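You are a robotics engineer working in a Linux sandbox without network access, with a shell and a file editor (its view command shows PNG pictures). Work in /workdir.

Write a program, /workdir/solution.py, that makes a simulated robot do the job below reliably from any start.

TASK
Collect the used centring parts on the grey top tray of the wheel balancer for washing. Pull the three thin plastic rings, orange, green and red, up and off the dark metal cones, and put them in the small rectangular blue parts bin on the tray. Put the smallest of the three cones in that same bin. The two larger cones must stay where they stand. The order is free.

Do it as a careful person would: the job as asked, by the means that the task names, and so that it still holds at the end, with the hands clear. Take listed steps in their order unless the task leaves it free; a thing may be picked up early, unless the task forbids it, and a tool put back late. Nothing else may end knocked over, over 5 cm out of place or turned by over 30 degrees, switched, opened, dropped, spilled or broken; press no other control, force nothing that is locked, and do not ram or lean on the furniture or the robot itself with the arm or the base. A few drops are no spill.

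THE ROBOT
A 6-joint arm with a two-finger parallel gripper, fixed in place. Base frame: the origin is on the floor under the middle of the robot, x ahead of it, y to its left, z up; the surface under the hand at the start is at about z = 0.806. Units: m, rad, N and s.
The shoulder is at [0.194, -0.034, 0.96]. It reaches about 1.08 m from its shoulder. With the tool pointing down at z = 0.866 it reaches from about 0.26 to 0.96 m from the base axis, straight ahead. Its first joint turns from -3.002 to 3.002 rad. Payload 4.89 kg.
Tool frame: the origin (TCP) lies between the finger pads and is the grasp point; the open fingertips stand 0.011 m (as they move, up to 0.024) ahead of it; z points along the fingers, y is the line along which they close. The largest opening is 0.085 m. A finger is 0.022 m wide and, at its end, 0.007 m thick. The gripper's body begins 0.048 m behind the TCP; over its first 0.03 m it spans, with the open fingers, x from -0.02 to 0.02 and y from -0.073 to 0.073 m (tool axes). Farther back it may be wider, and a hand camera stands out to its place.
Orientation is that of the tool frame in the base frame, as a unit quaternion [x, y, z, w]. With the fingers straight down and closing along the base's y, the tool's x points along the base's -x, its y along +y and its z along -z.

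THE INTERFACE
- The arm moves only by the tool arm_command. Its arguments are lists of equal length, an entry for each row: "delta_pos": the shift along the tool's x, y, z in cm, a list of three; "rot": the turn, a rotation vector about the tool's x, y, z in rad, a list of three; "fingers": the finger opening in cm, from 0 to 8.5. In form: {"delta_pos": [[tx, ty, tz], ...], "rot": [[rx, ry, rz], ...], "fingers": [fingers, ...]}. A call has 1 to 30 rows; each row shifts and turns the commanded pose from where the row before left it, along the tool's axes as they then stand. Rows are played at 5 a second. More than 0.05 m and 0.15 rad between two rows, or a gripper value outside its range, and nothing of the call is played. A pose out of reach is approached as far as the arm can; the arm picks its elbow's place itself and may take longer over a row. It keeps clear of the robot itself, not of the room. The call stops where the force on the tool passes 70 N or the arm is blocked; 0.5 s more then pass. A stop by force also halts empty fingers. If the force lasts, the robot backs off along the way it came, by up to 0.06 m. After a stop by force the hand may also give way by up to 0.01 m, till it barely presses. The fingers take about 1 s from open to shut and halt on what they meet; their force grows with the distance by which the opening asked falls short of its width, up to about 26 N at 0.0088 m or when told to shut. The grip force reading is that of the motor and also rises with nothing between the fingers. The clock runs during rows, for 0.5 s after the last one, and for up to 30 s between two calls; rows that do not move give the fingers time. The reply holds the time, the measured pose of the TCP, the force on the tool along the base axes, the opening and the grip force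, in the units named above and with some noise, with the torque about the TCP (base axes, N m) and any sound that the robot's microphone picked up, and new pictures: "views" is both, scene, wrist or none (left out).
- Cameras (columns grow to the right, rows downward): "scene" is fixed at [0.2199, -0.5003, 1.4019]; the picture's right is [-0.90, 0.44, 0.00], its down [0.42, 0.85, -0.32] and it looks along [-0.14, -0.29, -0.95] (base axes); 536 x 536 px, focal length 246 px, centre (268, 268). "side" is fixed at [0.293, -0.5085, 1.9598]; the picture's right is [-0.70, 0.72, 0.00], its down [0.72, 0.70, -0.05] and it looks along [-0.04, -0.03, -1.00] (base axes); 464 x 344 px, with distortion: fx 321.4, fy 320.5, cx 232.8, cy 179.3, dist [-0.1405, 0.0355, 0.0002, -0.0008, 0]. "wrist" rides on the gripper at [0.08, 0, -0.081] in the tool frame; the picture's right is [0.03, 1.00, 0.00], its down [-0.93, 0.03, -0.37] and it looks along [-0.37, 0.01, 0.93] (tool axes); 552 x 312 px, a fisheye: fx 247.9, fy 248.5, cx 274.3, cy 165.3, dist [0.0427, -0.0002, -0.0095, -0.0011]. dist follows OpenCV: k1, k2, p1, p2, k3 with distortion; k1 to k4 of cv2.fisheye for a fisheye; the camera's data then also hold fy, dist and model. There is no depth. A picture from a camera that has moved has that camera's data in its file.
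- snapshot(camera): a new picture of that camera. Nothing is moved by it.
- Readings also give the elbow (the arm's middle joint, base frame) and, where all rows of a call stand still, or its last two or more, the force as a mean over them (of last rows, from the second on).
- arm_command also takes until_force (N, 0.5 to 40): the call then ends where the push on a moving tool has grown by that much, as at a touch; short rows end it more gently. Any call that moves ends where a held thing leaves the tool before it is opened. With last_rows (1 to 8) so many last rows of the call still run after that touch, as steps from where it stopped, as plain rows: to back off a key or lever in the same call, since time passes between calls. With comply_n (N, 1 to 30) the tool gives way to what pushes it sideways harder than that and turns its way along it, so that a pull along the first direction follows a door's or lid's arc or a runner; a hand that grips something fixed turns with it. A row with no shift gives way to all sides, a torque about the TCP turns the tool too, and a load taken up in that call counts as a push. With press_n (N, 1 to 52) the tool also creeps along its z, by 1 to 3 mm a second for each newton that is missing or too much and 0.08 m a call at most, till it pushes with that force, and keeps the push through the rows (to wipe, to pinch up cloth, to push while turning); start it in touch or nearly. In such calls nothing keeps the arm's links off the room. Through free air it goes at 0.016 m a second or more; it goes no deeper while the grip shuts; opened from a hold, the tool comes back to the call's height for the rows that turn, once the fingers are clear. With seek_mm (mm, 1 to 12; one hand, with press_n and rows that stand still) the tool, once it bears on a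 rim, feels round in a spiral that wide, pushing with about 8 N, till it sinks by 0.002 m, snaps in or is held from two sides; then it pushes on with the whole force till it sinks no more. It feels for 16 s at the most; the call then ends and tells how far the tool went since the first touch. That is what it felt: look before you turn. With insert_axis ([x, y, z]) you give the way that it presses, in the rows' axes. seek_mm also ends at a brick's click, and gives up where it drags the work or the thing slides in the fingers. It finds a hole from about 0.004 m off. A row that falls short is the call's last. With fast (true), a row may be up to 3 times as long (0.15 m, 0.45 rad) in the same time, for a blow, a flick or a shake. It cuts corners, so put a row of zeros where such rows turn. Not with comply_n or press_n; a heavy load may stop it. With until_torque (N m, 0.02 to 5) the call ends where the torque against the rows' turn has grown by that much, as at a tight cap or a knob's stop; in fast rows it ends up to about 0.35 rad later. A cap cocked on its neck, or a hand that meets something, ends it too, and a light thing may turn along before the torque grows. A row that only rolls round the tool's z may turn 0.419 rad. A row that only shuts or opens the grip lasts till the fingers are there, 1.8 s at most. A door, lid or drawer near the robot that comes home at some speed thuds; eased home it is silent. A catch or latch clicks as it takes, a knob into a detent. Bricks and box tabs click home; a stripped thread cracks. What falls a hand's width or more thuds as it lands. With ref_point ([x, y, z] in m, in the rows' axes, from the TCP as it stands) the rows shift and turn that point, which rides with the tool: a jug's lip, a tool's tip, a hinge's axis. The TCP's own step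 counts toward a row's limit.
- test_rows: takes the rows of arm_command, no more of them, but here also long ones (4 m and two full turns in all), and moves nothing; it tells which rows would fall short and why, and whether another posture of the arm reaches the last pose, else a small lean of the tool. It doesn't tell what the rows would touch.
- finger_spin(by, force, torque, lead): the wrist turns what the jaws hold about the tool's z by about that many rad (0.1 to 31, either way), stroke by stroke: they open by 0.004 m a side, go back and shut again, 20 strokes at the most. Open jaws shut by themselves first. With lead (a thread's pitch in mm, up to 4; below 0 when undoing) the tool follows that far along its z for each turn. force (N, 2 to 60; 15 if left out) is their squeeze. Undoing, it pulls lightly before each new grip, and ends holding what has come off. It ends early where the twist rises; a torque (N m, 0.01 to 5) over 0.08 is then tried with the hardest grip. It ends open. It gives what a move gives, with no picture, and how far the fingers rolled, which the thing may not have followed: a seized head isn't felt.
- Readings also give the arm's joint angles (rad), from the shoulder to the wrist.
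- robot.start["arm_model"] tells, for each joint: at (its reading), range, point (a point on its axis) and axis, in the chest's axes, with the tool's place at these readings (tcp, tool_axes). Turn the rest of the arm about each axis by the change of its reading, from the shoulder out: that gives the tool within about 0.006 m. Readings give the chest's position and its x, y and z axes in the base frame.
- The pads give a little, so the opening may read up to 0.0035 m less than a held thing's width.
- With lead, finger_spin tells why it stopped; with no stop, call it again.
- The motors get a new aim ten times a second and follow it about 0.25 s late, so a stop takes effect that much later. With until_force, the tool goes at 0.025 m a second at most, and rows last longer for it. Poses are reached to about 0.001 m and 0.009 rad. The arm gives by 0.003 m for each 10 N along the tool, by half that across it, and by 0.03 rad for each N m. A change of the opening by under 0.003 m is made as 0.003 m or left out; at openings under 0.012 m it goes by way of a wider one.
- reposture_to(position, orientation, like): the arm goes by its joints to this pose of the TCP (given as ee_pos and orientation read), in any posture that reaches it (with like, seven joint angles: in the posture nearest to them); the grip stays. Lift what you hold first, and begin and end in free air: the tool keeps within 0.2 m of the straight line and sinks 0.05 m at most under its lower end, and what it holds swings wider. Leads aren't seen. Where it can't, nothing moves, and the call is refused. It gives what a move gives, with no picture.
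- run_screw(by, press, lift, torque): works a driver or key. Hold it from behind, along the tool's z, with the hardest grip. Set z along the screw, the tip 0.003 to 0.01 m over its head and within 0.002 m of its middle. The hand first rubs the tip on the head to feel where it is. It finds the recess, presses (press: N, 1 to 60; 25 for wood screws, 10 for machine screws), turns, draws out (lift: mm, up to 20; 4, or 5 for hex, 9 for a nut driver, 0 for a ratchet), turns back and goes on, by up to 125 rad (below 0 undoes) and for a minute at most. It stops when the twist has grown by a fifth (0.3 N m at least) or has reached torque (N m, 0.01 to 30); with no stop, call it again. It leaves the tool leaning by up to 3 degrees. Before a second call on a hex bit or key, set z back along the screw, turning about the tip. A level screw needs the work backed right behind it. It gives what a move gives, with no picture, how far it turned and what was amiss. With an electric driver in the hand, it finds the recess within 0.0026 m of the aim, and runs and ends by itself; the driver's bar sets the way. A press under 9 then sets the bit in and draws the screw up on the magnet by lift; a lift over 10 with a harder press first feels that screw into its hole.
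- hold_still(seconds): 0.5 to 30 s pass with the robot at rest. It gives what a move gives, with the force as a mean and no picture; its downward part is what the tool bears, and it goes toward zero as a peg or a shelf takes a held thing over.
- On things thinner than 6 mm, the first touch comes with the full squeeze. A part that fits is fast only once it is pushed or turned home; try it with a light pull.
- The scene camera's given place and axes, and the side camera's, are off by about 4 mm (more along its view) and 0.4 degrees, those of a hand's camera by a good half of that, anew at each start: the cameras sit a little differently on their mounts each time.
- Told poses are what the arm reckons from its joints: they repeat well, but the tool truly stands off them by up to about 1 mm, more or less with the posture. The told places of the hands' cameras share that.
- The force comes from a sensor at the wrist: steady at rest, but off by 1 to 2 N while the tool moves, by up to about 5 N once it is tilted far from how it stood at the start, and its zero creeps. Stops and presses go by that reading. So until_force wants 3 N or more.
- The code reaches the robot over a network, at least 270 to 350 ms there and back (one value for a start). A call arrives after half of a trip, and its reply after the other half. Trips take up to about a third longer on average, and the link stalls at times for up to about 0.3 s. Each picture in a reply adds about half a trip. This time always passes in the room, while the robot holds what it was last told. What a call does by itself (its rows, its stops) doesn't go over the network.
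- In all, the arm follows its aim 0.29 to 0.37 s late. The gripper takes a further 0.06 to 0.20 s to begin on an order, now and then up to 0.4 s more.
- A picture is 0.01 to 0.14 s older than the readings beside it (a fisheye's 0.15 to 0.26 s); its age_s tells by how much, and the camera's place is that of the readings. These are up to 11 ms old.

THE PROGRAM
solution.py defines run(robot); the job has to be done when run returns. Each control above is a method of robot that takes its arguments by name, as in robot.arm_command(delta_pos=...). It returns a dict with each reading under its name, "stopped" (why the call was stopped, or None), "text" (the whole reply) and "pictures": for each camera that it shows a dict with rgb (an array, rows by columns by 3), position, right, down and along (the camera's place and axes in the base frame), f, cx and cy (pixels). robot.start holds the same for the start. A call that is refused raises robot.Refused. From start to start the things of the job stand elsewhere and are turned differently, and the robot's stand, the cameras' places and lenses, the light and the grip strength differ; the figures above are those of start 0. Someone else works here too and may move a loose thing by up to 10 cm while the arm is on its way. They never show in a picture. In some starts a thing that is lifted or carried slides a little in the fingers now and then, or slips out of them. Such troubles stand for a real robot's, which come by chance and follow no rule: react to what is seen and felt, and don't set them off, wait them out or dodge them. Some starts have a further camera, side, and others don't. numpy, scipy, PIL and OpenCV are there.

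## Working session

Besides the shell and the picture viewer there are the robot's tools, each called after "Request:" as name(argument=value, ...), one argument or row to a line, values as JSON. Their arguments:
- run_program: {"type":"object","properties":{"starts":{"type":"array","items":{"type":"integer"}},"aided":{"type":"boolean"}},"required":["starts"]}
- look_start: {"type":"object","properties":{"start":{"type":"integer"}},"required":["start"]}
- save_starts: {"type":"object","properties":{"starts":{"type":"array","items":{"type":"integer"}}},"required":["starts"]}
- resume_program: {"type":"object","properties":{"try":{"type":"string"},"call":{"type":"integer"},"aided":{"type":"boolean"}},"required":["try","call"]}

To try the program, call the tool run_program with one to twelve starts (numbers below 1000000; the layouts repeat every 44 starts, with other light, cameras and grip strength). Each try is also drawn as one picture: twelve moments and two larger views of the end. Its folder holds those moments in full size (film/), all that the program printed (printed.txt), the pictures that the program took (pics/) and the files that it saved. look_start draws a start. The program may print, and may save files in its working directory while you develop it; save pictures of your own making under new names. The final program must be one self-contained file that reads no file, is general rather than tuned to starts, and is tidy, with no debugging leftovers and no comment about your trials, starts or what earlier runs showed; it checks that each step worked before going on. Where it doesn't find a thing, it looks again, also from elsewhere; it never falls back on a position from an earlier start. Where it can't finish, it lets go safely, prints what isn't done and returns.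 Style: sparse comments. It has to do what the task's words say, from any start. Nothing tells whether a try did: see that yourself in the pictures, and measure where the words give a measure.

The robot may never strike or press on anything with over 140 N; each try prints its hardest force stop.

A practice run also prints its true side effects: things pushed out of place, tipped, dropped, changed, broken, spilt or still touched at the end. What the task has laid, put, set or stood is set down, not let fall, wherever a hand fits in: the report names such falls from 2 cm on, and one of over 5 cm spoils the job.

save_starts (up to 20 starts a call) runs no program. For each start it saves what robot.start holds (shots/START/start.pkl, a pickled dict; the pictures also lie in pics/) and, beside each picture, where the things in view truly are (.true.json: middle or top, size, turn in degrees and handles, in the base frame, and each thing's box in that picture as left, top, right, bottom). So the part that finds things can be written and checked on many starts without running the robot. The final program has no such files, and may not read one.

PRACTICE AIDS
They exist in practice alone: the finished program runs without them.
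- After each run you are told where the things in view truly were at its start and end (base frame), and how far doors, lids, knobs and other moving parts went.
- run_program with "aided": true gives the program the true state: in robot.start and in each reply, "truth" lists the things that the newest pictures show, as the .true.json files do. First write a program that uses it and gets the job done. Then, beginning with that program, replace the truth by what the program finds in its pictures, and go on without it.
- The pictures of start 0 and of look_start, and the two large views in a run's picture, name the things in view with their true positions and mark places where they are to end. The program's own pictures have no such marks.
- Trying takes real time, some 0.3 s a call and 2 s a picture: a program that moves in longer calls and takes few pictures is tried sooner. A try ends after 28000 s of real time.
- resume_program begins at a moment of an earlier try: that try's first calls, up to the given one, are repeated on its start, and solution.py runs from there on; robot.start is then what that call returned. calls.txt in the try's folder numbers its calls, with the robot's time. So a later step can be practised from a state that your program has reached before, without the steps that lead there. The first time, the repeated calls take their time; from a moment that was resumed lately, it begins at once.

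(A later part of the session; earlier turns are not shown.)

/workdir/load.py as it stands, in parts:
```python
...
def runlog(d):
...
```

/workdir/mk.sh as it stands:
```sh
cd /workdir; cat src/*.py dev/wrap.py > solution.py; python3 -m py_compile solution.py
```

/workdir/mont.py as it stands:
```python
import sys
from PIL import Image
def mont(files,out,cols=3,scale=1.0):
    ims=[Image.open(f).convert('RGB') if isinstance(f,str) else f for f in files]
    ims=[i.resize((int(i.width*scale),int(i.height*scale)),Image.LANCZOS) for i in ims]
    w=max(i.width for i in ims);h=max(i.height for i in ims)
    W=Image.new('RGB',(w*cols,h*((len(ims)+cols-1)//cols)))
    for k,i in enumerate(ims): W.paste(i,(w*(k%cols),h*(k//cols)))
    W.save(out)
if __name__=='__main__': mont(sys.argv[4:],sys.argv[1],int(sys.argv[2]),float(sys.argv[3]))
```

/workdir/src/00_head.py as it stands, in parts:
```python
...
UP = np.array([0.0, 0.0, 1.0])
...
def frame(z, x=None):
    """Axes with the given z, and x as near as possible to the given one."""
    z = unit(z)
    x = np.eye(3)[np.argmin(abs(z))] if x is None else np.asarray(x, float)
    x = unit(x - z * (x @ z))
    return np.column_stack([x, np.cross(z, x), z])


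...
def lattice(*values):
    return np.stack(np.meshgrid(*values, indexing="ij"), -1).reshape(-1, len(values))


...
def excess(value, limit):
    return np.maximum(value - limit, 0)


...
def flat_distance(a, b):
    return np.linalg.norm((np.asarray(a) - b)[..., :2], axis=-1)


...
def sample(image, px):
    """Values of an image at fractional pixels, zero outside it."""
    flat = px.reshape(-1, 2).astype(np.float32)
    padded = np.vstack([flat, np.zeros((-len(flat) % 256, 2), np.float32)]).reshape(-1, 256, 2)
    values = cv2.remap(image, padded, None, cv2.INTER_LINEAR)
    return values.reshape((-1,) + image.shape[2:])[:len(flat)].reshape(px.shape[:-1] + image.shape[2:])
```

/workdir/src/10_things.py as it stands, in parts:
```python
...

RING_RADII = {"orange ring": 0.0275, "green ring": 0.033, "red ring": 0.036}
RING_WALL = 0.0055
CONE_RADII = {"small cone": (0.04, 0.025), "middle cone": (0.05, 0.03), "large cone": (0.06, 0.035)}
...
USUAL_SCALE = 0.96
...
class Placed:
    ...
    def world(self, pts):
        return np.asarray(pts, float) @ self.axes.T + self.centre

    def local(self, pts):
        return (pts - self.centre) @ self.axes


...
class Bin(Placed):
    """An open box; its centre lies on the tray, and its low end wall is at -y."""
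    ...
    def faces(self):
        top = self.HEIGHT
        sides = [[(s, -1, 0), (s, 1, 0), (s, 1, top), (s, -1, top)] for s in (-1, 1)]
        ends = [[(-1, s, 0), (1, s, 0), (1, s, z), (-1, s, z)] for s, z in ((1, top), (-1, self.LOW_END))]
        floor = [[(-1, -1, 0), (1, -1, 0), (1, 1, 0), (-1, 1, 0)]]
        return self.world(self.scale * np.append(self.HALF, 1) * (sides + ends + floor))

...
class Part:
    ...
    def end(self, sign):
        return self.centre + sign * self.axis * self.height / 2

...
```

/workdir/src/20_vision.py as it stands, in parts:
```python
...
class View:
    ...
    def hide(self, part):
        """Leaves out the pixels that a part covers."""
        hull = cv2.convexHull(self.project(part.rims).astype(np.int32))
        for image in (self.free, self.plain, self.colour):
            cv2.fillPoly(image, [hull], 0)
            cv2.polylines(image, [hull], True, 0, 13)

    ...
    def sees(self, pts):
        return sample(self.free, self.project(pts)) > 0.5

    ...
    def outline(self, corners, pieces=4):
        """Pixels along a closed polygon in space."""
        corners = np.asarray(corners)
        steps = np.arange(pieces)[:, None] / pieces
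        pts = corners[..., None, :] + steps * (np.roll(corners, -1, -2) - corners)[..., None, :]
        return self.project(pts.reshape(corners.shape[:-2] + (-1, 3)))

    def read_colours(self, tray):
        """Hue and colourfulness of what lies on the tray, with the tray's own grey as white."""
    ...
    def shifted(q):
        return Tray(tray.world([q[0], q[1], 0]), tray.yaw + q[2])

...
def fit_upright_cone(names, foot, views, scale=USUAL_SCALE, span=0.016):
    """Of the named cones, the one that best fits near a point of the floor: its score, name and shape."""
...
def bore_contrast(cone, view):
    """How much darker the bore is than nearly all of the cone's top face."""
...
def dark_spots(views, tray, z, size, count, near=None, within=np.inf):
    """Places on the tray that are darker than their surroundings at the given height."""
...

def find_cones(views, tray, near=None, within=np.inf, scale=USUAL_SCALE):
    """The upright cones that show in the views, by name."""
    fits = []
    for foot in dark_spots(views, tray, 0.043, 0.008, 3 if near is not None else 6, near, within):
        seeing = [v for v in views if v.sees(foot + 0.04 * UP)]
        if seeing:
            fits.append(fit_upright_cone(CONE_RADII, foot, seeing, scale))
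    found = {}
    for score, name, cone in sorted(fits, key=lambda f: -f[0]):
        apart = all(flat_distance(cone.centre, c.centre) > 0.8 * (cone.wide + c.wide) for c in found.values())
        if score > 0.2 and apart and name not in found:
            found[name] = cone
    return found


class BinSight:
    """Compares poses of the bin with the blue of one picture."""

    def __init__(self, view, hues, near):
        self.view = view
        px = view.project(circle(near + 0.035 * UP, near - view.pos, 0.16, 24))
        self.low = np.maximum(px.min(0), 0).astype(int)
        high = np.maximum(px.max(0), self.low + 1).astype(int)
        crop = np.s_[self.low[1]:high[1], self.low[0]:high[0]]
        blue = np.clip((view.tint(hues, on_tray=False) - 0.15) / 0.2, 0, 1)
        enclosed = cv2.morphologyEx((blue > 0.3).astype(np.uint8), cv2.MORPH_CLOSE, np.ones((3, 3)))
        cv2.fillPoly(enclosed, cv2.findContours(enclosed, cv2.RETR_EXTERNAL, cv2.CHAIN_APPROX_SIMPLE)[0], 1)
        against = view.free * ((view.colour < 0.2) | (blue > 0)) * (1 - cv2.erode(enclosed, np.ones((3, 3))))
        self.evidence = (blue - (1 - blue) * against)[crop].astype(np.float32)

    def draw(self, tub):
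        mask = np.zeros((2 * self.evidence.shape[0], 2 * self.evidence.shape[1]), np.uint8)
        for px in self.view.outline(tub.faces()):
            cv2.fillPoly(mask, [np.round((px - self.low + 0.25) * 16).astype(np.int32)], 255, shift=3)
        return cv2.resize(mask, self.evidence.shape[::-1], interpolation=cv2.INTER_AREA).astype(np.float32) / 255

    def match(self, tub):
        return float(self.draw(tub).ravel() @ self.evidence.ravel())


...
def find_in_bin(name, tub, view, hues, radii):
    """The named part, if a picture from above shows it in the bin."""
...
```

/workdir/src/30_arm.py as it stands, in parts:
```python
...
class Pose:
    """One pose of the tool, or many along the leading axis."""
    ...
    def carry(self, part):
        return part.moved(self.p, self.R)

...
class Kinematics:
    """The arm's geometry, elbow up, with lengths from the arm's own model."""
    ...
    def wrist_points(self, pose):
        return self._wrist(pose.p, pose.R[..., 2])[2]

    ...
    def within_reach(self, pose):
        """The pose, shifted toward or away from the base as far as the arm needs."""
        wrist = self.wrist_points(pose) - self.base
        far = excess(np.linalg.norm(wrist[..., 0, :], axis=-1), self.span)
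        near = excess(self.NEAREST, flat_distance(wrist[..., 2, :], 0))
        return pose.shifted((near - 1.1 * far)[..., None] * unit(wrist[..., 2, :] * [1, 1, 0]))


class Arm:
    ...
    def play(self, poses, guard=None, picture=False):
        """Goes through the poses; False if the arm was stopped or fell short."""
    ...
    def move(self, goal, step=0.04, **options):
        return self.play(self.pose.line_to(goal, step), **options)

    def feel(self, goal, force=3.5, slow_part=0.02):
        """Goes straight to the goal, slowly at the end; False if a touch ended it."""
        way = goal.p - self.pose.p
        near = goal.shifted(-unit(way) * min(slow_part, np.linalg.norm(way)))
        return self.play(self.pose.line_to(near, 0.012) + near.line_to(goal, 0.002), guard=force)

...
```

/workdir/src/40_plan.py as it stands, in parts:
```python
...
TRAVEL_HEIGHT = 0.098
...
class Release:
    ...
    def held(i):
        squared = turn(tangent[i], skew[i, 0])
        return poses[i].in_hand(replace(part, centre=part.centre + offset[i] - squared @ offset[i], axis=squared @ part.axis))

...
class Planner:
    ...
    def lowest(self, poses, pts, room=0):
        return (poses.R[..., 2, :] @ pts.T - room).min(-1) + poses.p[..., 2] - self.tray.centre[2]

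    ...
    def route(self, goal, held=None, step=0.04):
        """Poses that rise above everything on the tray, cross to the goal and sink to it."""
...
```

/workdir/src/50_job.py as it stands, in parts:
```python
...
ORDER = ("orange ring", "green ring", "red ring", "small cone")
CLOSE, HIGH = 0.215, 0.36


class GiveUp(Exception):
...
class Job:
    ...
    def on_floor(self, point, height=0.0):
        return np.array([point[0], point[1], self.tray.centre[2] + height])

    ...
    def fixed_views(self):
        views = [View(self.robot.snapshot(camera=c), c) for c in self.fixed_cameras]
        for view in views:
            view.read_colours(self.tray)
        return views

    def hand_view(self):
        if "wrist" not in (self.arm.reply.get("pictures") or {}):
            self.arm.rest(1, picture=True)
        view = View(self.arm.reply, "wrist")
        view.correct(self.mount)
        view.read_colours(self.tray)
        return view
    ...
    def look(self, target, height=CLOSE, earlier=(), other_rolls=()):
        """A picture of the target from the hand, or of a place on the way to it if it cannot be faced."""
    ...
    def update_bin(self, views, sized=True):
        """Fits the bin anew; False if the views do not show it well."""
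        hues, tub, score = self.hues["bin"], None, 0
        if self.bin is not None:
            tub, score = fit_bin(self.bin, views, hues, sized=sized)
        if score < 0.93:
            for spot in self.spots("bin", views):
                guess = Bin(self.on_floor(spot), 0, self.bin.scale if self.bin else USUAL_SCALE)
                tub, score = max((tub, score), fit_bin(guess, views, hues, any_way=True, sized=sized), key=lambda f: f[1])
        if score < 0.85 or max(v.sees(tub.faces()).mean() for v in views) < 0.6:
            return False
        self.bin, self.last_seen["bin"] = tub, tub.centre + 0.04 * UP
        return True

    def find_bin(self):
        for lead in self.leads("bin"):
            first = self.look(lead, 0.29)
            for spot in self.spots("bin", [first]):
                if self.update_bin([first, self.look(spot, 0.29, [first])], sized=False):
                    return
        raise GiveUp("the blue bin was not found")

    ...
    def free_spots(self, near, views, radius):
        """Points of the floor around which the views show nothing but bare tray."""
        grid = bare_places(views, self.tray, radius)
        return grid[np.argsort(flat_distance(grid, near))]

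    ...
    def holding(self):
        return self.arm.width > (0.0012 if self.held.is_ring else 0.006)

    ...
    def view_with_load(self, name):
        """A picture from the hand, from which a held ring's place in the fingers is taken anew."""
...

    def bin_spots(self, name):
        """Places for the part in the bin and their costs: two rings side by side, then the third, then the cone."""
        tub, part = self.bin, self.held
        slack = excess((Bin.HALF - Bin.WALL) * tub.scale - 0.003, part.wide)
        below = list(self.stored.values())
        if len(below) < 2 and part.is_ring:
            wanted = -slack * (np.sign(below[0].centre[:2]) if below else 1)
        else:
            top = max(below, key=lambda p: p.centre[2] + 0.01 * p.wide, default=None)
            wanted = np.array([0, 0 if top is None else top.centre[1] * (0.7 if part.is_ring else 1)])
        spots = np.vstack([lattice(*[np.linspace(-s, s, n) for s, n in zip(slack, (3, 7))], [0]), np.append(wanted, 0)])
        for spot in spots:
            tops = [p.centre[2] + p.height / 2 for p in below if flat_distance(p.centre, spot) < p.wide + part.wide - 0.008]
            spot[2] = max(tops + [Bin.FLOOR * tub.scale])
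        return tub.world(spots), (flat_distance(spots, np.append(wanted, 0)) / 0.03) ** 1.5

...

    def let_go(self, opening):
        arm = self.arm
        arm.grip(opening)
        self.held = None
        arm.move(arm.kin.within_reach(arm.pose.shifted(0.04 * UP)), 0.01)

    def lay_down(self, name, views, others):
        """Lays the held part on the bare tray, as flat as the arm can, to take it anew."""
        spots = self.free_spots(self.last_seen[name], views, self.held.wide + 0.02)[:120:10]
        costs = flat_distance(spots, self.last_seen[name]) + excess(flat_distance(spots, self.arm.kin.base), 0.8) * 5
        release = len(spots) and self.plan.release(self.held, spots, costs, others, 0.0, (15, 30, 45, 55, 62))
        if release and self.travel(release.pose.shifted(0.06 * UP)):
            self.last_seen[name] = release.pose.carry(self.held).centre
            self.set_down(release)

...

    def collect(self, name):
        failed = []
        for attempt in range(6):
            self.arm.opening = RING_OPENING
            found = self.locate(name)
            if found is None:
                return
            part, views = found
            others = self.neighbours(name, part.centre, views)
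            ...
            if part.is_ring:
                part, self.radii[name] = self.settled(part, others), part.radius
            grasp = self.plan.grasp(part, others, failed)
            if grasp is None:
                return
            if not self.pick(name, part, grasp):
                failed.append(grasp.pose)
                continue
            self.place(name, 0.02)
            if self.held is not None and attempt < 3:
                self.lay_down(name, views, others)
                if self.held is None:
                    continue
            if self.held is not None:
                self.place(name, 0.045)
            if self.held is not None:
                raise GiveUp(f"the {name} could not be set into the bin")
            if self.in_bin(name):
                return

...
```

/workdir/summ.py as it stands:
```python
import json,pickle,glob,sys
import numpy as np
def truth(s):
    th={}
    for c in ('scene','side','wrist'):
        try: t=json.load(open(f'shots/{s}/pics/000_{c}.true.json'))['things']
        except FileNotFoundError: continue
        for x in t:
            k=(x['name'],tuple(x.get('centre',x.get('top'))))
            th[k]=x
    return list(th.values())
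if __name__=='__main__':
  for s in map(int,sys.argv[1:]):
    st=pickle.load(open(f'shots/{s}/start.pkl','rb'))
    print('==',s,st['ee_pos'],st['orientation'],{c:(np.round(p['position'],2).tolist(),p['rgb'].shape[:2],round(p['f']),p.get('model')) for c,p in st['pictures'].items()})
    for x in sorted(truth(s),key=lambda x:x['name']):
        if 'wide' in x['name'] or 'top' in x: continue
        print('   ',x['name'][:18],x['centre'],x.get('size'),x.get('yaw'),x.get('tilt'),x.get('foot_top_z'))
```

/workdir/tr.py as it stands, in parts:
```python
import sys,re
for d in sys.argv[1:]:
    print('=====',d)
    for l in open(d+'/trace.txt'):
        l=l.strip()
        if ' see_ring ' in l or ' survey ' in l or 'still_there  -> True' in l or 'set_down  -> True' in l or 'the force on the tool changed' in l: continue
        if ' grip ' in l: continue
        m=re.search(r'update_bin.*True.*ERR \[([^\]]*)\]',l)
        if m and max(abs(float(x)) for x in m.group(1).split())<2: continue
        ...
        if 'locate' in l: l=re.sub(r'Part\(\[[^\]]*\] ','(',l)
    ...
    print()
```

```bash
cd /workdir && python3 - <<'E'
s=open('src/20_vision.py').read()
a=s.index("def find_cones"); b=s.index("class BinSight")
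s=s[:a]+'''def find_cones(views, tray, near=None, within=np.inf, scale=USUAL_SCALE):
    """The upright cones that show in the views, by name."""
    fits = []
    for foot in dark_spots(views, tray, 0.043, 0.008, 4 if near is not None else 7, near, within):
        seeing = [v for v in views if v.sees(foot + 0.04 * UP)]
        if seeing:
            score, name, cone = fit_upright_cone(CONE_RADII, foot, seeing, scale)
            contrast = max(bore_contrast(cone, v) for v in seeing)
            if score > 0.25 and (contrast > 0.2 or not seeing[0].on_hand):
                fits.append((score + 0.5 * contrast, name, cone))
    found = {}
    for _, name, cone in sorted(fits, key=lambda f: -f[0]):
        if all(flat_distance(cone.centre, c.centre) > 0.8 * (cone.wide + c.wide) for c in found.values()):
            found.setdefault(name, cone)
    return found


'''+s[b:]
open('src/20_vision.py','w').write(s)

s=open('src/10_things.py').read()
s=s.replace('"orange ring": 0.0275, "green ring": 0.033, "red ring": 0.036','"orange ring": 0.0275, "green ring": 0.034, "red ring": 0.0365')
open('src/10_things.py','w').write(s)

s=open('src/50_job.py').read()
s=s.replace('''        view.read_colours(self.tray)
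        return view

    def travel(self, goal, picture=False):
        heavy = self.held is not None and not self.held.is_ring
        return self.arm.play(self.plan.route(goal, self.held, 0.03 if heavy else 0.04), picture=picture)
''','''        view.read_colours(self.tray)
        if self.held is not None and not self.held.is_ring:
            view.hide(self.arm.pose.carry(self.held))
        return view

    def travel(self, goal, picture=False):
        step = 0.04 if self.held is None else 0.03
        return self.arm.play(self.plan.route(goal, self.held, step), picture=picture)
''')
s=s.replace("if score < 0.85 or max(v.sees(tub.faces()).mean() for v in views) < 0.6:","if score < 0.8 or max(sample(v.free, v.outline(tub.faces())).mean() for v in views) < 0.35:")
a=s.index("    def bin_spots"); b=s.index("    def let_go")
s=s[:a]+'''    def level_in_bin(self, spot, part):
        """The height at which the part would rest at a spot of the bin, in the bin's frame."""
        under = [p for p in self.stored.values() if flat_distance(p.centre, spot) < 0.85 * (p.wide + part.wide)]
        return max([p.end(1)[2] for p in under], default=Bin.FLOOR)

    def bin_spots(self):
        """Places for the held part and their costs: two rings go side by side, the rest on top of the wider one."""
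        part, below = self.held, list(self.stored.values())
        slack = excess((Bin.HALF - Bin.WALL) * self.bin.scale - 0.003, part.wide)
        if len(below) < 2 and part.is_ring:
            wanted = -slack * (np.sign(below[0].centre[:2]) if below else 1)
        else:
            along = max(below, key=lambda p: p.wide).centre[1] if below else 0
            wanted = np.clip([0, along * (0.7 if part.is_ring else 1)], -slack, slack)
        flat = np.vstack([lattice(np.linspace(-1, 1, 3), np.linspace(-1, 1, 7)) * slack, wanted])
        spots = [(x, y, self.level_in_bin((x, y, 0), part)) for x, y in flat]
        return self.bin.world(spots), (np.linalg.norm(flat - wanted, axis=1) / 0.03) ** 1.5

    def set_down(self, release, greatest_fall):
        """Lowers the held part till it rests and lets go; if it is stopped too high, it is lifted again."""
        arm = self.arm
        above = arm.pose
        beyond = 0.003 if self.held.is_ring else self.plan.lowest(release.pose, self.held.rims) + 0.003
        arm.feel(release.pose.shifted(-beyond * UP), slow_part=beyond + 0.02)
        if release.fall + arm.pose.p[2] - release.pose.p[2] > greatest_fall and self.holding():
            arm.move(above, 0.015)
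        else:
            self.let_go(release.opening)

'''+s[b:]
a=s.index("    def lay_down"); b=s.index("    def collect")
s=s[:a]+'''    def carry_over(self, name, release, picture=False):
        """Brings the held part above the place of its release; False if it does not get there."""
        rise = TRAVEL_HEIGHT - self.plan.lowest(release.pose, self.held.rims)
        arrived = self.travel(self.arm.kin.within_reach(release.pose.shifted(rise * UP)), picture)
        self.last_seen[name] = self.on_floor(self.arm.pose.carry(self.held).centre, 0.02)
        if not self.holding():
            self.held = None
        return arrived and self.held is not None

    def lay_down(self, name, spots, others):
        """Lays the held part on the bare tray, as flat as the arm can, to take it anew."""
        costs = np.linspace(0, 0.3, len(spots)) + 5 * excess(flat_distance(spots, self.arm.kin.base), 0.8)
        release = self.plan.release(self.held, spots, costs, others, 0.0, (15, 30, 45, 55, 62))
        if release is not None and self.carry_over(name, release):
            self.set_down(release, LONG_FALL)

    def place(self, name, greatest_fall):
        """Sets the held part into the bin, after a last look from above; it stays in the hand if that fails."""
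        def plan():
            release = self.plan.release(self.held, *self.bin_spots(), [self.bin], self.bin.yaw)
            return release if release is not None and release.fall < greatest_fall else None

        for _ in range(3):
            release = self.held and plan()
            if not release or not self.carry_over(name, release, picture=True):
                return
            if not self.update_bin([self.view_with_load(name)]):
                self.find_bin()
            release = plan()
            if release and self.carry_over(name, release):
                self.set_down(release, greatest_fall)

    def in_bin(self, name):
        """Looks into the bin, and notes the part if it lies there."""
        view = self.look(self.bin.centre + 0.02 * UP, 0.25)
        if not self.update_bin([view]):
            self.find_bin()
            view = self.look(self.bin.centre + 0.02 * UP, 0.25)
        part = find_in_bin(name, self.bin, view, self.hues, self.radii)
        if part is not None:
            spot = self.bin.local(part.centre)
            spot[2] = self.level_in_bin(spot, part) + part.height / 2
            self.stored[name] = replace(part, centre=spot, axis=UP)
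        return part is not None

'''+s[b:]
s=s.replace('''            self.place(name, 0.02)
            if self.held is not None and attempt < 3:
                self.lay_down(name, views, others)
                if self.held is None:
                    continue
            if self.held is not None:
                self.place(name, 0.045)
''','''            self.place(name, SHORT_FALL)
            if self.held is not None and abs(self.held.axis[2]) < 0.95 and attempt < 3:
                self.lay_down(name, self.free_spots(part.centre, views, part.wide + 0.02)[:120:10], others)
                if self.held is None:
                    continue
            self.place(name, LONG_FALL)
''')
s=s.replace("CLOSE, HIGH = 0.215, 0.36\n","CLOSE, HIGH = 0.215, 0.36\nSHORT_FALL, LONG_FALL = 0.019, 0.04\n")
open('src/50_job.py','w').write(s)
E
sh mk.sh
```

```text
(no output)
```

Request:
run_program(
  starts=[6,20,42,13,38,31],
  aided=true,
)

```text
start 6: the program ran to its end; ended at 244 s after 69 calls; force stops 0; side effects: none; picture: runs/011_start6/film.png
truly, at the start (base frame, m): hub ring middle [0.728, 0.257, 0.806], turned 103.0 degrees; blue weight bin top [0.911, 0.159, 0.805], turned -4.0 degrees; hub ring middle [0.446, 0.115, 0.848], turned 81.0 degrees; hub ring middle [1.032, -0.271, 0.806], turned 27.0 degrees; blue weight bin middle [0.911, 0.159, 0.836], turned -4.0 degrees; eighty millimetre centring cone middle [0.939, -0.233, 0.822], turned -19.0 degrees; one hundred millimetre centring cone middle [0.661, 0.167, 0.822], turned 101.0 degrees; one hundred twenty millimetre centring cone middle [0.432, 0.113, 0.822], turned 7.0 degrees; wide wheel balancer start button middle [0.537, 0.323, 0.881], slid to -0.0 (shut 0.0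, open 0.004); wide wheel balancer stop button middle [0.607, 0.327, 0.881], slid to -0.0 (shut 0.0, open 0.004); wide wheel balancer clamp switch middle [0.737, 0.328, 0.861], turned to -0.0 degrees (shut 0.0, open 90.0)
truly, at the end (base frame, m): hub ring middle [0.899, 0.123, 0.809], turned 173.0 degrees; blue weight bin top [0.913, 0.159, 0.805], turned -5.0 degrees; hub ring middle [0.923, 0.181, 0.814], turned 8.0 degrees; hub ring middle [1.032, -0.271, 0.806], turned 27.0 degrees; blue weight bin middle [0.913, 0.159, 0.836], turned -5.0 degrees; eighty millimetre centring cone middle [0.915, 0.181, 0.841], turned 32.0 degrees; one hundred millimetre centring cone middle [0.661, 0.167, 0.822], turned 101.0 degrees; one hundred twenty millimetre centring cone middle [0.432, 0.113, 0.822], turned 7.0 degrees; wide wheel balancer distance arm middle [1.116, -0.365, 0.804], slid to -0.0 (shut 0.0, open 0.18)
truly, parts that move: wide wheel balancer start button slides from 0 (shut) to 4 (open) mm: -0 at the start, -0 to -0 on the way, -0 at the end; wide wheel balancer stop button slides from 0 (shut) to 4 (open) mm: -0 at the start, -0 to -0 on the way, -0 at the end; wide wheel balancer clamp switch turns from 0 (shut) to 90 (open) degrees: -0 at the start, -0 to -0 on the way, -0 at the end; wide wheel balancer distance arm slides from 0 (shut) to 180 (open) mm: -0 at the start, -0 to -0 on the way, -0 at the end; wide wheel balancer shaft turns from 0 (shut) to 360 (open) degrees: -0 at the start, -0 to -0 on the way, -0 at the end
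Not in the bin: orange ring

start 20: the program ran to its end; ended at 417 s after 111 calls; force stops 0; side effects: none; picture: runs/011_start20/film.png
truly, at the start (base frame, m): hub ring middle [0.36, -0.502, 0.834], turned 59.0 degrees; blue weight bin top [0.113, -1.028, 0.81], turned 177.0 degrees; hub ring middle [0.632, -0.654, 0.854], turned 96.0 degrees; hub ring middle [0.189, -0.418, 0.831], turned -113.0 degrees; blue weight bin middle [0.113, -1.028, 0.842], turned 177.0 degrees; eighty millimetre centring cone middle [0.137, -0.407, 0.828], turned -159.0 degrees; one hundred millimetre centring cone middle [0.397, -0.519, 0.828], turned -73.0 degrees; one hundred twenty millimetre centring cone middle [0.628, -0.655, 0.828], turned 19.0 degrees; wide wheel balancer distance arm middle [-0.016, -0.382, 0.809], slid to -0.0 (shut 0.0, open 0.18)
truly, at the end (base frame, m): hub ring middle [0.11, -1.043, 0.814], turned 131.0 degrees; blue weight bin top [0.114, -1.028, 0.81], turned 177.0 degrees; hub ring middle [0.119, -1.023, 0.824], turned 35.0 degrees; hub ring middle [0.128, -0.984, 0.814], turned 163.0 degrees; blue weight bin middle [0.114, -1.028, 0.842], turned 177.0 degrees; eighty millimetre centring cone middle [0.116, -1.043, 0.85], turned 31.0 degrees; one hundred millimetre centring cone middle [0.4, -0.52, 0.828], turned -74.0 degrees; one hundred twenty millimetre centring cone middle [0.632, -0.661, 0.828], turned 15.0 degrees; wide wheel balancer clamp switch middle [0.25, -1.125, 0.866], turned to -0.0 degrees (shut 0.0, open 90.0); wide wheel balancer stop button middle [0.379, -1.145, 0.887], slid to -0.0 (shut 0.0, open 0.004); wide wheel balancer start button middle [0.449, -1.152, 0.887], slid to -0.0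 (shut 0.0, open 0.004)
truly, parts that move: wide wheel balancer distance arm slides from 0 (shut) to 180 (open) mm: -0 at the start, -0 to -0 on the way, -0 at the end; wide wheel balancer clamp switch turns from 0 (shut) to 90 (open) degrees: -0 at the start, -0 to -0 on the way, -0 at the end; wide wheel balancer stop button slides from 0 (shut) to 4 (open) mm: -0 at the start, -0 to -0 on the way, -0 at the end; wide wheel balancer start button slides from 0 (shut) to 4 (open) mm: -0 at the start, -0 to -0 on the way, -0 at the end; wide wheel balancer shaft turns from 0 (shut) to 360 (open) degrees: -0 at the start, -0 to -0 on the way, -0 at the end
The three rings and the small cone are in the bin.

start 42: the program ran to its end; ended at 252 s after 77 calls; force stops 0; side effects: none; picture: runs/011_start42/film.png
truly, at the start (base frame, m): hub ring middle [0.286, -0.668, 0.85], turned 155.0 degrees; blue weight bin top [0.049, -1.028, 0.805], turned -138.0 degrees; hub ring middle [0.602, -0.607, 0.85], turned -92.0 degrees; hub ring middle [0.06, -0.848, 0.85], turned -101.0 degrees; blue weight bin middle [0.049, -1.028, 0.838], turned -138.0 degrees; eighty millimetre centring cone middle [0.066, -0.846, 0.824], turned 178.0 degrees; one hundred millimetre centring cone middle [0.291, -0.684, 0.824], turned 76.0 degrees; one hundred twenty millimetre centring cone middle [0.593, -0.602, 0.824], turned -175.0 degrees
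truly, at the end (base frame, m): hub ring middle [0.066, -1.069, 0.809], turned -138.0 degrees; blue weight bin top [0.05, -1.027, 0.805], turned -137.0 degrees; hub ring middle [0.073, -1.031, 0.816], turned -57.0 degrees; hub ring middle [0.031, -0.983, 0.809], turned -156.0 degrees; blue weight bin middle [0.05, -1.027, 0.838], turned -137.0 degrees; eighty millimetre centring cone middle [0.061, -1.031, 0.842], turned -135.0 degrees; one hundred millimetre centring cone middle [0.291, -0.684, 0.824], turned 76.0 degrees; one hundred twenty millimetre centring cone middle [0.593, -0.602, 0.824], turned -175.0 degrees; wide wheel balancer clamp switch middle [0.242, -1.128, 0.862], turned to -0.0 degrees (shut 0.0, open 90.0)
truly, parts that move: wide wheel balancer clamp switch turns from 0 (shut) to 90 (open) degrees: -0 at the start, -0 to -0 on the way, -0 at the end; wide wheel balancer shaft turns from 0 (shut) to 360 (open) degrees: -0 at the start, -0 to -0 on the way, -0 at the end; wide wheel balancer stop button slides from 0 (shut) to 4 (open) mm: -0 at the start, -0 to -0 on the way, -0 at the end; wide wheel balancer start button slides from 0 (shut) to 4 (open) mm: -0 at the start, -0 to -0 on the way, -0 at the end
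The three rings and the small cone are in the bin.

start 13: the program ran to its end; ended at 77 s after 25 calls; force stops 0; side effects: the hand isn't clear of weights16; picture: runs/011_start13/film.png
truly, at the start (base frame, m): hub ring middle [0.249, -0.634, 0.811], turned 47.0 degrees; blue weight bin top [0.135, -0.54, 0.809], turned 177.0 degrees; hub ring middle [0.622, -0.518, 0.853], turned -13.0 degrees; hub ring middle [0.031, -0.341, 0.811], turned 118.0 degrees; blue weight bin middle [0.135, -0.54, 0.841], turned 177.0 degrees; eighty millimetre centring cone middle [0.102, -0.345, 0.827], turned -95.0 degrees; one hundred millimetre centring cone middle [0.272, -0.549, 0.827], turned -7.0 degrees; one hundred twenty millimetre centring cone middle [0.618, -0.504, 0.827], turned -105.0 degrees
truly, at the end (base frame, m): hub ring middle [0.257, -0.726, 0.811], turned 47.0 degrees; blue weight bin top [0.135, -0.54, 0.809], turned 177.0 degrees; hub ring middle [0.622, -0.518, 0.853], turned -13.0 degrees; hub ring middle [0.03, -0.342, 0.811], turned 122.0 degrees; blue weight bin middle [0.135, -0.54, 0.841], turned 177.0 degrees; eighty millimetre centring cone middle [0.102, -0.345, 0.827], turned -95.0 degrees; one hundred millimetre centring cone middle [0.272, -0.549, 0.827], turned -7.0 degrees; one hundred twenty millimetre centring cone middle [0.618, -0.504, 0.827], turned -105.0 degrees; wide wheel balancer distance arm middle [-0.045, -0.343, 0.809], slid to -0.0 (shut 0.0, open 0.18); wide wheel balancer shaft middle [-0.231, -0.687, 0.706], turned to -0.0 degrees (shut 0.0, open 360.0)
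truly, parts that move: wide wheel balancer distance arm slides from 0 (shut) to 180 (open) mm: -0 at the start, -0 to -0 on the way, -0 at the end; wide wheel balancer clamp switch turns from 0 (shut) to 90 (open) degrees: -0 at the start, -0 to -0 on the way, -0 at the end; wide wheel balancer shaft turns from 0 (shut) to 360 (open) degrees: -0 at the start, -0 to -0 on the way, -0 at the end
Stopped: the orange ring could not be set into the bin
Not in the bin: orange ring, green ring, red ring, small cone

start 38: the program ran to its end; ended at 227 s after 65 calls; force stops 0; side effects: none; picture: runs/011_start38/film.png
truly, at the start (base frame, m): hub ring middle [0.441, -0.512, 0.831], turned -121.0 degrees; blue weight bin top [0.265, -0.876, 0.809], turned -17.0 degrees; hub ring middle [0.832, -0.687, 0.834], turned 99.0 degrees; hub ring middle [0.272, -0.747, 0.831], turned -180.0 degrees; blue weight bin middle [0.265, -0.876, 0.84], turned -17.0 degrees; eighty millimetre centring cone middle [0.27, -0.708, 0.826], turned 85.0 degrees; one hundred millimetre centring cone middle [0.485, -0.501, 0.826], turned 105.0 degrees; one hundred twenty millimetre centring cone middle [0.782, -0.689, 0.826], turned 23.0 degrees; wide wheel balancer distance arm middle [0.074, -0.324, 0.808], slid to -0.0 (shut 0.0, open 0.18)
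truly, at the end (base frame, m): hub ring middle [0.269, -0.847, 0.814], turned -143.0 degrees; blue weight bin top [0.264, -0.872, 0.809], turned -17.0 degrees; hub ring middle [0.832, -0.687, 0.834], turned 99.0 degrees; hub ring middle [0.244, -0.905, 0.814], turned 95.0 degrees; blue weight bin middle [0.264, -0.872, 0.84], turned -17.0 degrees; eighty millimetre centring cone middle [0.273, -0.844, 0.84], turned -68.0 degrees; one hundred millimetre centring cone middle [0.485, -0.501, 0.826], turned 105.0 degrees; one hundred twenty millimetre centring cone middle [0.782, -0.689, 0.826], turned 23.0 degrees; wide wheel balancer start button middle [0.639, -1.023, 0.886], slid to -0.0 (shut 0.0, open 0.004)
truly, parts that move: wide wheel balancer distance arm slides from 0 (shut) to 180 (open) mm: -0 at the start, -0 to -0 on the way, -0 at the end; wide wheel balancer clamp switch turns from 0 (shut) to 90 (open) degrees: -0 at the start, -0 to -0 on the way, -0 at the end; wide wheel balancer stop button slides from 0 (shut) to 4 (open) mm: -0 at the start, -0 to -0 on the way, -0 at the end; wide wheel balancer shaft turns from 0 (shut) to 360 (open) degrees: -0 at the start, -0 to -0 on the way, -0 at the end; wide wheel balancer start button slides from 0 (shut) to 4 (open) mm: -0 at the start, -0 to -0 on the way, -0 at the end
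Not in the bin: red ring

start 31: the program ran to its end; ended at 243 s after 73 calls; force stops 0; side effects: none; picture: runs/011_start31/film.png
truly, at the start (base frame, m): hub ring middle [0.365, -0.341, 0.829], turned 32.0 degrees; blue weight bin top [0.229, -0.649, 0.806], turned 171.0 degrees; hub ring middle [0.662, -0.449, 0.85], turned 155.0 degrees; hub ring middle [0.097, -0.325, 0.827], turned 20.0 degrees; blue weight bin middle [0.229, -0.649, 0.838], turned 171.0 degrees; eighty millimetre centring cone middle [0.143, -0.383, 0.824], turned -8.0 degrees; one hundred millimetre centring cone middle [0.39, -0.378, 0.824], turned -123.0 degrees; one hundred twenty millimetre centring cone middle [0.666, -0.459, 0.824], turned 84.0 degrees; wide wheel balancer distance arm middle [0.031, -0.375, 0.805], slid to -0.0 (shut 0.0, open 0.18)
truly, at the end (base frame, m): hub ring middle [0.22, -0.69, 0.81], turned -98.0 degrees; blue weight bin top [0.227, -0.655, 0.806], turned 171.0 degrees; hub ring middle [0.22, -0.676, 0.818], turned -91.0 degrees; hub ring middle [0.243, -0.618, 0.81], turned -148.0 degrees; blue weight bin middle [0.227, -0.655, 0.838], turned 171.0 degrees; eighty millimetre centring cone middle [0.226, -0.667, 0.843], turned 0.0 degrees; one hundred millimetre centring cone middle [0.39, -0.378, 0.824], turned -123.0 degrees; one hundred twenty millimetre centring cone middle [0.666, -0.459, 0.824], turned 84.0 degrees; wide wheel balancer distance arm middle [0.031, -0.375, 0.805], slid to -0.0 (shut 0.0, open 0.18); wide wheel balancer shaft middle [-0.085, -0.748, 0.703], turned to -0.0 degrees (shut 0.0, open 360.0)
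truly, parts that move: wide wheel balancer distance arm slides from 0 (shut) to 180 (open) mm: -0 at the start, -0 to -0 on the way, -0 at the end; wide wheel balancer clamp switch turns from 0 (shut) to 90 (open) degrees: -0 at the start, -0 to -0 on the way, -0 at the end; wide wheel balancer shaft turns from 0 (shut) to 360 (open) degrees: -0 at the start, -0 to -0 on the way, -0 at the end
The three rings and the small cone are in the bin.
```

```bash
cd /workdir && python3 tr.py runs/011_start13; tail -8 runs/011_start13/trace.txt | cut -c1-260; python3 tr.py runs/011_start20; grep -E "locate \[orange|grasp|neigh" runs/011_start6/trace.txt | head -3 | cut -c1-220;  grep -A4 -E "locate \[red" runs/011_start38/trace.txt | head -4 | cut -c1-220
```

```text
===== runs/011_start13
#2 locate [green ring] [(t0 r36.7) [V1 V2]] ERR [-4.7 -3. 2. ] tilt 0  #7 feel False off [-0.4 0.6 20.5]  #9 touch_floor 0.8055  #9 calibrate [] None (array([0.171, 0.344, 3.145, 0.285, -0.529, -0.508]), 
#13 locate [orange ring] [(t5 r30.7) [V12 V13]] ERR [1.3 -2.6 0.3] tilt 180  #13 neighbours [(t0 r37.0) ]  #13 grasp Grasp((l15) o28 held (2 24 23 t10 r30.7) c0.35)  #16 feel True off [0.3 -0.1 -0. ]  #18 STOP clock: 64.5 ee_pos: [0.0224, -0.3673, 0.8498] orientation: [0.347, 0.929, 0.032, -0.124] contact_force: [0.6, [0.0224, -0.3673, 0.8498] [0.6, 0.4, -0.4] #19 pick True w 0.0040 F [0.61 0.59 -0.42] 
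#19 release Release((l6) fall 2)  #20 STOP clock: 67.5 ee_pos: [0.0224, -0.3673, 0.8497] orientation: [0.347, 0.929, 0.032, -0.124] contact_force: [0.4, [0.0224, -0.3673, 0.8497] [0.4, 0.4, -0.4] #20 release Release((l6) fall 2)  #21 STOP clock: 69.1 ee_pos: [0.0224, -0.3673, 0.8497] orientation: [0.347, 0.929, 0.032, -0.124] contact_force: [0.8, [0.0224, -0.3673, 0.8497] [0.8, 0.5, -0.5] #22 feel True off [0. 0.2 0.2]  #24 STOP clock: 75.8 ee_pos: [0.0226, -0.3672, 0.8559] orientation: [0.347, 0.929, 0.032, -0.124] contact_force: [0.6, [0.0226, -0.3672, 0.8559] [0.6, 0.5, 0.0] #25 STOP clock: 77.0 ee_pos: [0.0226, -0.3671, 0.8557] orientation: [0.347, 0.929, 0.032, -0.124] contact_force: [0.3, [0.0226, -0.3671, 0.8557] [0.3, 0.9, -0.3] 
   #24 STOP clock: 75.8
ee_pos: [0.0226, -0.3672, 0.8559]
orientation: [0.347, 0.929, 0.032, -0.124]
contact_force: [0.6,  [0.0226, -0.3672, 0.8559] [0.6, 0.5, 0.0]
   #25 STOP clock: 77.0
ee_pos: [0.0226, -0.3671, 0.8557]
orientation: [0.347, 0.929, 0.032, -0.124]
contact_force: [0.3,  [0.0226, -0.3671, 0.8557] [0.3, 0.9, -0.3]
===== runs/011_start20
#2 locate [green ring] [(t57 r35.6) [V1 V2]] ERR [-3.8 -4.4 -4.5] tilt 59  #7 feel False off [0.1 -0.6 21.3]  #9 touch_floor 0.8063  #9 calibrate [] None (array([0.557, 0.639, 6.131, 0.601, -1.527, -0.003]), 
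#14 locate [orange ring] [(t87 r31.1) [V13 V14]] ERR [1.9 1.9 -6.8] tilt 90  #14 neighbours [(t0 r37.2) (t59 r35.1) ]  #14 grasp Grasp((l49) o28 held (-4 -24 26 t30 r31.1) c2.08) (1.0s) #15 still_there False  #15 pick False w 0.0281 F [-0.47 -3.55 -2.01] 
#17 locate [orange ring] [(t69 r32.2) [V16 V17]] ERR [-7. 10.4 -4.4] tilt 90  #17 neighbours [(t0 r37.0) (t38 r35.7) ]  #17 grasp Grasp((l24) o28 held (5 26 22 t40 r32.2) c2.90)  #18 STOP clock: 74.8 ee_pos: [0.1623, -0.4245, 0.9348] orientation: [-0.301, 0.933, -0.088, 0.174] contact_force: [0.2, [0.1623, -0.4245, 0.9348] [0.2, 0.7, 0.4] #18 still_there False  #18 pick False w 0.0281 F [0.2 0.7 0.4] 
#20 locate [orange ring] [(t90 r30.8) [V19 V20]] ERR [1.5 2.1 -6.1] tilt 90  #20 neighbours [(t0 r36.5) (t60 r35.5) ]  #20 grasp Grasp((l50) o28 held (-5 24 24 t40 r30.8) c2.49)  #21 still_there False  #21 pick False w 0.0281 F [0.62 -3.94 -0.65] 
#30 locate [orange ring] [(t89 r30.3) [V29 V30]] ERR [-0.3 4. -10.7] tilt 90  #30 neighbours [(t0 r37.6) ]  #30 grasp Grasp((l45) o28 held (0 0 42 t90 r30.3) c3.39)  #32 still_there False  #32 pick False w 0.0281 F [-2.32 2.41 -2.82] 
#34 locate [orange ring] [(t90 r29.9) [V33 V34]] ERR [1.8 1.9 -6.2] tilt 90  #34 neighbours [(t0 r36.8) (t65 r35.3) ]  #34 grasp Grasp((l5) o28 held (2 0 42 t90 r29.9) c3.65)  #37 feel True off [0. -0.6 -0.3]  #40 pick True w 0.0097 F [-0.14 0.8 -1.78] 
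#40 release Release((l36) fall 23)  #40 release Release((l36) fall 23)  #42 view_with_load V42 (2 -1 40 t84 r30.0) w 0.0097 ERR [-1.5 -3.9 -4.5] tilt 125  #42 update_bin [[V42]] True Bin([0.117 -1.029 0.806] y177 s0.919) ERR [3.7 -0.5] -0.1  #42 release Release((l36) fall 21)  #44 feel True off [0.3 -0.1 0.6]  #46 set_down None  #47 update_bin [[V47]] True Bin([0.111 -1.025 0.806] y176 s0.919) ERR [-2.2 2.8] -0.6  #47 in_bin [orange ring] True (-13 -35 8 t0 r29.8)ERR [0.1 0.9 0.2] tilt 0 
#49 locate [green ring] [(t58 r35.5) [V48 V49]] ERR [-1. -2.8 -7.4] tilt 59  #49 neighbours [(t0 r45.7) ]  #49 grasp Grasp((l42) o28 held (0 29 20 t0 r35.5) c0.63)  #50 still_there False  #50 pick False w 0.0285 F [-1.64 2.31 1.07] 
#52 locate [green ring] [(t57 r35.4) [V51 V52]] ERR [-1. -2.4 -7.8] tilt 59  #52 neighbours [(t0 r46.4) ]  #52 grasp Grasp((l47) o28 held (-2 -29 21 t10 r35.4) c0.79)  #54 still_there False  #54 pick False w 0.0285 F [-1.45 2.22 1.26] 
#56 locate [green ring] [(t58 r35.7) [V55 V56]] ERR [-2. -2.5 -6.2] tilt 59  #56 neighbours [(t0 r46.7) (t0 r35.8) ]  #56 grasp Grasp((l49) o28 held (-2 29 21 t10 r35.7) c0.73)  #57 still_there False  #57 pick False w 0.0285 F [-1.89 3.78 0.37] 
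#59 locate [green ring] [(t56 r35.6) [V58 V59]] ERR [-2.7 -2.7 -9.3] tilt 59  #59 neighbours [(t0 r46.0) ]  #59 grasp Grasp((l46) o28 held (-0 -29 20 t0 r35.6) c1.58)  #60 still_there False  #60 pick False w 0.0285 F [-0.22 1.19 1.51] 
#62 locate [green ring] [(t59 r35.3) [V61 V62]] ERR [-1.8 -3.1 -6.4] tilt 59  #62 neighbours [(t0 r46.2) ]  #62 grasp Grasp((l36) o28 held (2 -28 21 t10 r35.3) c1.67)  #65 feel True off [-0. 0.2 0.4]  #68 pick True w 0.0039 F [-1.77 2.99 -0.43] 
#68 release Release((l24) fall 14)  #69 view_with_load V69 (-2 -26 21 t3 r35.2) w 0.0039 ERR [0. -2.9 -1. ] tilt 23  #69 update_bin [[V69]] True Bin([0.111 -1.029 0.806] y177 s0.919) ERR [-2.3 -1.2] -0.4  #69 release Release((l30) fall 17)  #71 feel True off [-0.1 0.2 -0.2]  #73 set_down None  #74 update_bin [[V74]] True Bin([0.11 -1.025 0.806] y177 s0.919) ERR [-3.6 3. ] -0.4  #74 in_bin [green ring] True (3 21 8 t0 r35.2)ERR [-1.1 0. 0. ] tilt 0 
#76 locate [red ring] [(t0 r38.1) [V75 V76]] ERR [0.3 -4.4 -6.4] tilt 0  #76 neighbours [(t0 r55.0) ]  #76 grasp Grasp((l8) o28 held (-0 -31 21 t0 r38.1) c0.36)  #79 feel True off [-0.5 -0.4 0.1]  #82 pick True w 0.0039 F [-0.89 0. -0.52] 
#82 release Release((l24) fall 15)  #83 view_with_load V83 (-2 -28 21 t4 r38.0) w 0.0039 ERR [-3.6 -4.1 -1.1] tilt 24  #83 update_bin [[V83]] True Bin([0.111 -1.029 0.806] y177 s0.919) ERR [-3.1 -1.3] -0.4  #83 release Release((l24) fall 14)  #85 feel False off [-0.6 -0.6 1.1]  #87 set_down None  #88 update_bin [[V88]] True Bin([0.11 -1.025 0.806] y177 s0.919) ERR [-3.6 3. ] -0.4  #88 in_bin [red ring] True (4 10 18 t0 r38.1)ERR [-3.3 -4.8 -0. ] tilt 0 
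#90 locate [small cone] [(t0 r36.7) [V89 V90]] ERR [-0.3 -1.8 -1.1] tilt 0  #90 neighbours []  #90 grasp Grasp((l0) o40 held (0 25 18 t180 r36.7) c0.00)  #93 feel True off [0.1 0.1 0.1]  #96 pick False w 0.0402 F [-0.4 0.2 -0.2] 
#98 locate [small cone] [(t0 r36.5) [V97 V98]] ERR [-0.1 2. -1.2] tilt 0  #98 neighbours []  #98 grasp Grasp((l0) o40 held (0 24 18 t180 r36.5) c0.00)  #101 feel True off [0.5 -0.6 -0. ]  #104 pick True w 0.0179 F [-0.32 0.16 -6.21] 
#104 release Release((l30) fall 15)  #105 view_with_load V105 (0 24 18 t180 r36.5) w 0.0175 ERR [0. -1.7 -2. ] tilt 35  #105 update_bin [[V105]] True Bin([0.115 -1.03 0.806] y176 s0.919) ERR [1.1 -2.4] -0.7  #105 release Release((l30) fall 15)  #107 feel False off [-0. -1.1 19.7]  #109 set_down None  #110 in_bin [small cone] True (4 21 43 t0 r36.8)ERR [-5.4 -4.3 -0.5] tilt 0 

#14 locate [orange ring] -> [Part([1.0298, -0.2734, 0.8052] t3 r30.2) [V12 V14]] ERR [-2.2 -2.4 -0.8] tilt 180 size [0.055, 0.057, 0.01] (0.4s)
#14 neighbours  -> [Part([0.939, -0.2345, 0.8215] t0 r36.7) Bin([0.912 0.158 0.801] y-4 s0.920)]  (0.7s)
#14 grasp  -> None  (0.0s)
#42 locate [red ring] -> [Part([0.8324, -0.6921, 0.8302] t46 r41.9) [V40 V42]] ERR [ 0.4 -5.1 -3.8] tilt 45 size [0.076, 0.08, 0.011] (0.4s)
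#42 neighbours  -> [Part([0.7813, -0.6886, 0.8257] t0 r54.6) Bin([ 0.265 -0.873  0.805] y-17 s0.924)]  (0.4s)
#42 grasp  -> None  (0.0s)
#44 locate [small cone] -> [Part([0.2693, -0.7091, 0.8255] t0 r36.1) [V43 V44]] ERR [-0.7 -1.1 -0.5] tilt 0 size [0.074, 0.071, 0.042] (0.5s)
```

```bash
cd /workdir && sed -n 15,22p runs/011_start13/calls.txt | cut -c1-300; python3 - <<'E'
from load import *
for d,ns in (('runs/011_start13',(12,13,14,16,18,24)),('runs/011_start20',(17,18))):
    by,V,tray,mount=runlog(d); k=Kinematics(by[0])
    print(by[0]['pictures']['scene']['position'])
    for n in ns:
        r=by[n]; P=Pose(np.array(r['ee_pos']),Rot.from_quat(r['orientation']).as_matrix())
        print(n,r['joint angles'],r['elbow'],(k.wrist_points(P)-k.base).ravel(), flat_distance(k.wrist_points(P),k.base))
E
```

```text
15 55.0 s arm_command
16 59.8 s arm_command
17 62.6 s arm_command
18 64.5 s arm_command
19 66.1 s arm_command
20 67.5 s arm_command
21 69.1 s arm_command
22 72.2 s arm_command
[ 0.3998 -0.4996  1.4018]
12 [-1.866, -0.042, 0.0, 2.159, 2.119, 1.569, 0.754] [0.0721, 0.015, 1.385] [-0.092  -0.3033  0.2211  0.0363 -0.3422  0.2211  0.0073 -0.4378  0.2212] [0.3169 0.3441 0.4379]
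13 [-1.775, -0.396, 0.0, 2.419, 2.026, 1.567, -0.728] [0.1, 0.1592, 1.352] [-0.0384 -0.1844  0.2208  0.0929 -0.2117  0.2208  0.0725 -0.3096  0.2211] [0.1884 0.2312 0.318 ]
14 [-1.833, -0.079, 0.0, 2.25, 2.079, 1.824, -1.107] [0.0751, 0.0302, 1.3839] [-0.0751 -0.2801  0.2023  0.0544 -0.3148  0.2023  0.0286 -0.411   0.193 ] [0.29   0.3195 0.412 ]
16 [-1.878, 0.087, 0.0, 2.388, 2.395, 1.815, -1.154] [0.056, -0.0369, 1.3831] [-0.0842 -0.2662  0.1155  0.0436 -0.3066  0.1155  0.0135 -0.4016  0.1077] [0.2792 0.3097 0.4019]
18 [-1.878, 0.047, 0.0, 2.368, 2.335, 1.815, -1.154] [0.0611, -0.021, 1.3852] [-0.0848 -0.267   0.1318  0.043  -0.3075  0.1318  0.0128 -0.4025  0.124 ] [0.2801 0.3105 0.4027]
24 [-1.878, 0.031, 0.0, 2.361, 2.313, 1.815, -1.154] [0.0631, -0.015, 1.3851] [-0.0846 -0.2669  0.1379  0.0431 -0.3074  0.1379  0.013  -0.4024  0.1301] [0.28   0.3104 0.4026]
[ 0.3997 -0.5001  1.5622]
17 [-1.475, 0.101, 0.0, 2.026, 2.128, 1.569, -2.002] [0.071, -0.042, 1.383] [ 0.0358 -0.3741  0.216   0.1692 -0.3613  0.216   0.1787 -0.4608  0.216 ] [0.3758 0.399  0.4943]
18 [-1.878, -0.087, 0.0, 2.251, 2.101, 1.182, -2.513] [0.0779, 0.034, 1.3831] [-0.0869 -0.2745  0.2046  0.0408 -0.315   0.2046  0.0107 -0.4101  0.1984] [0.2879 0.3176 0.4102]
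```

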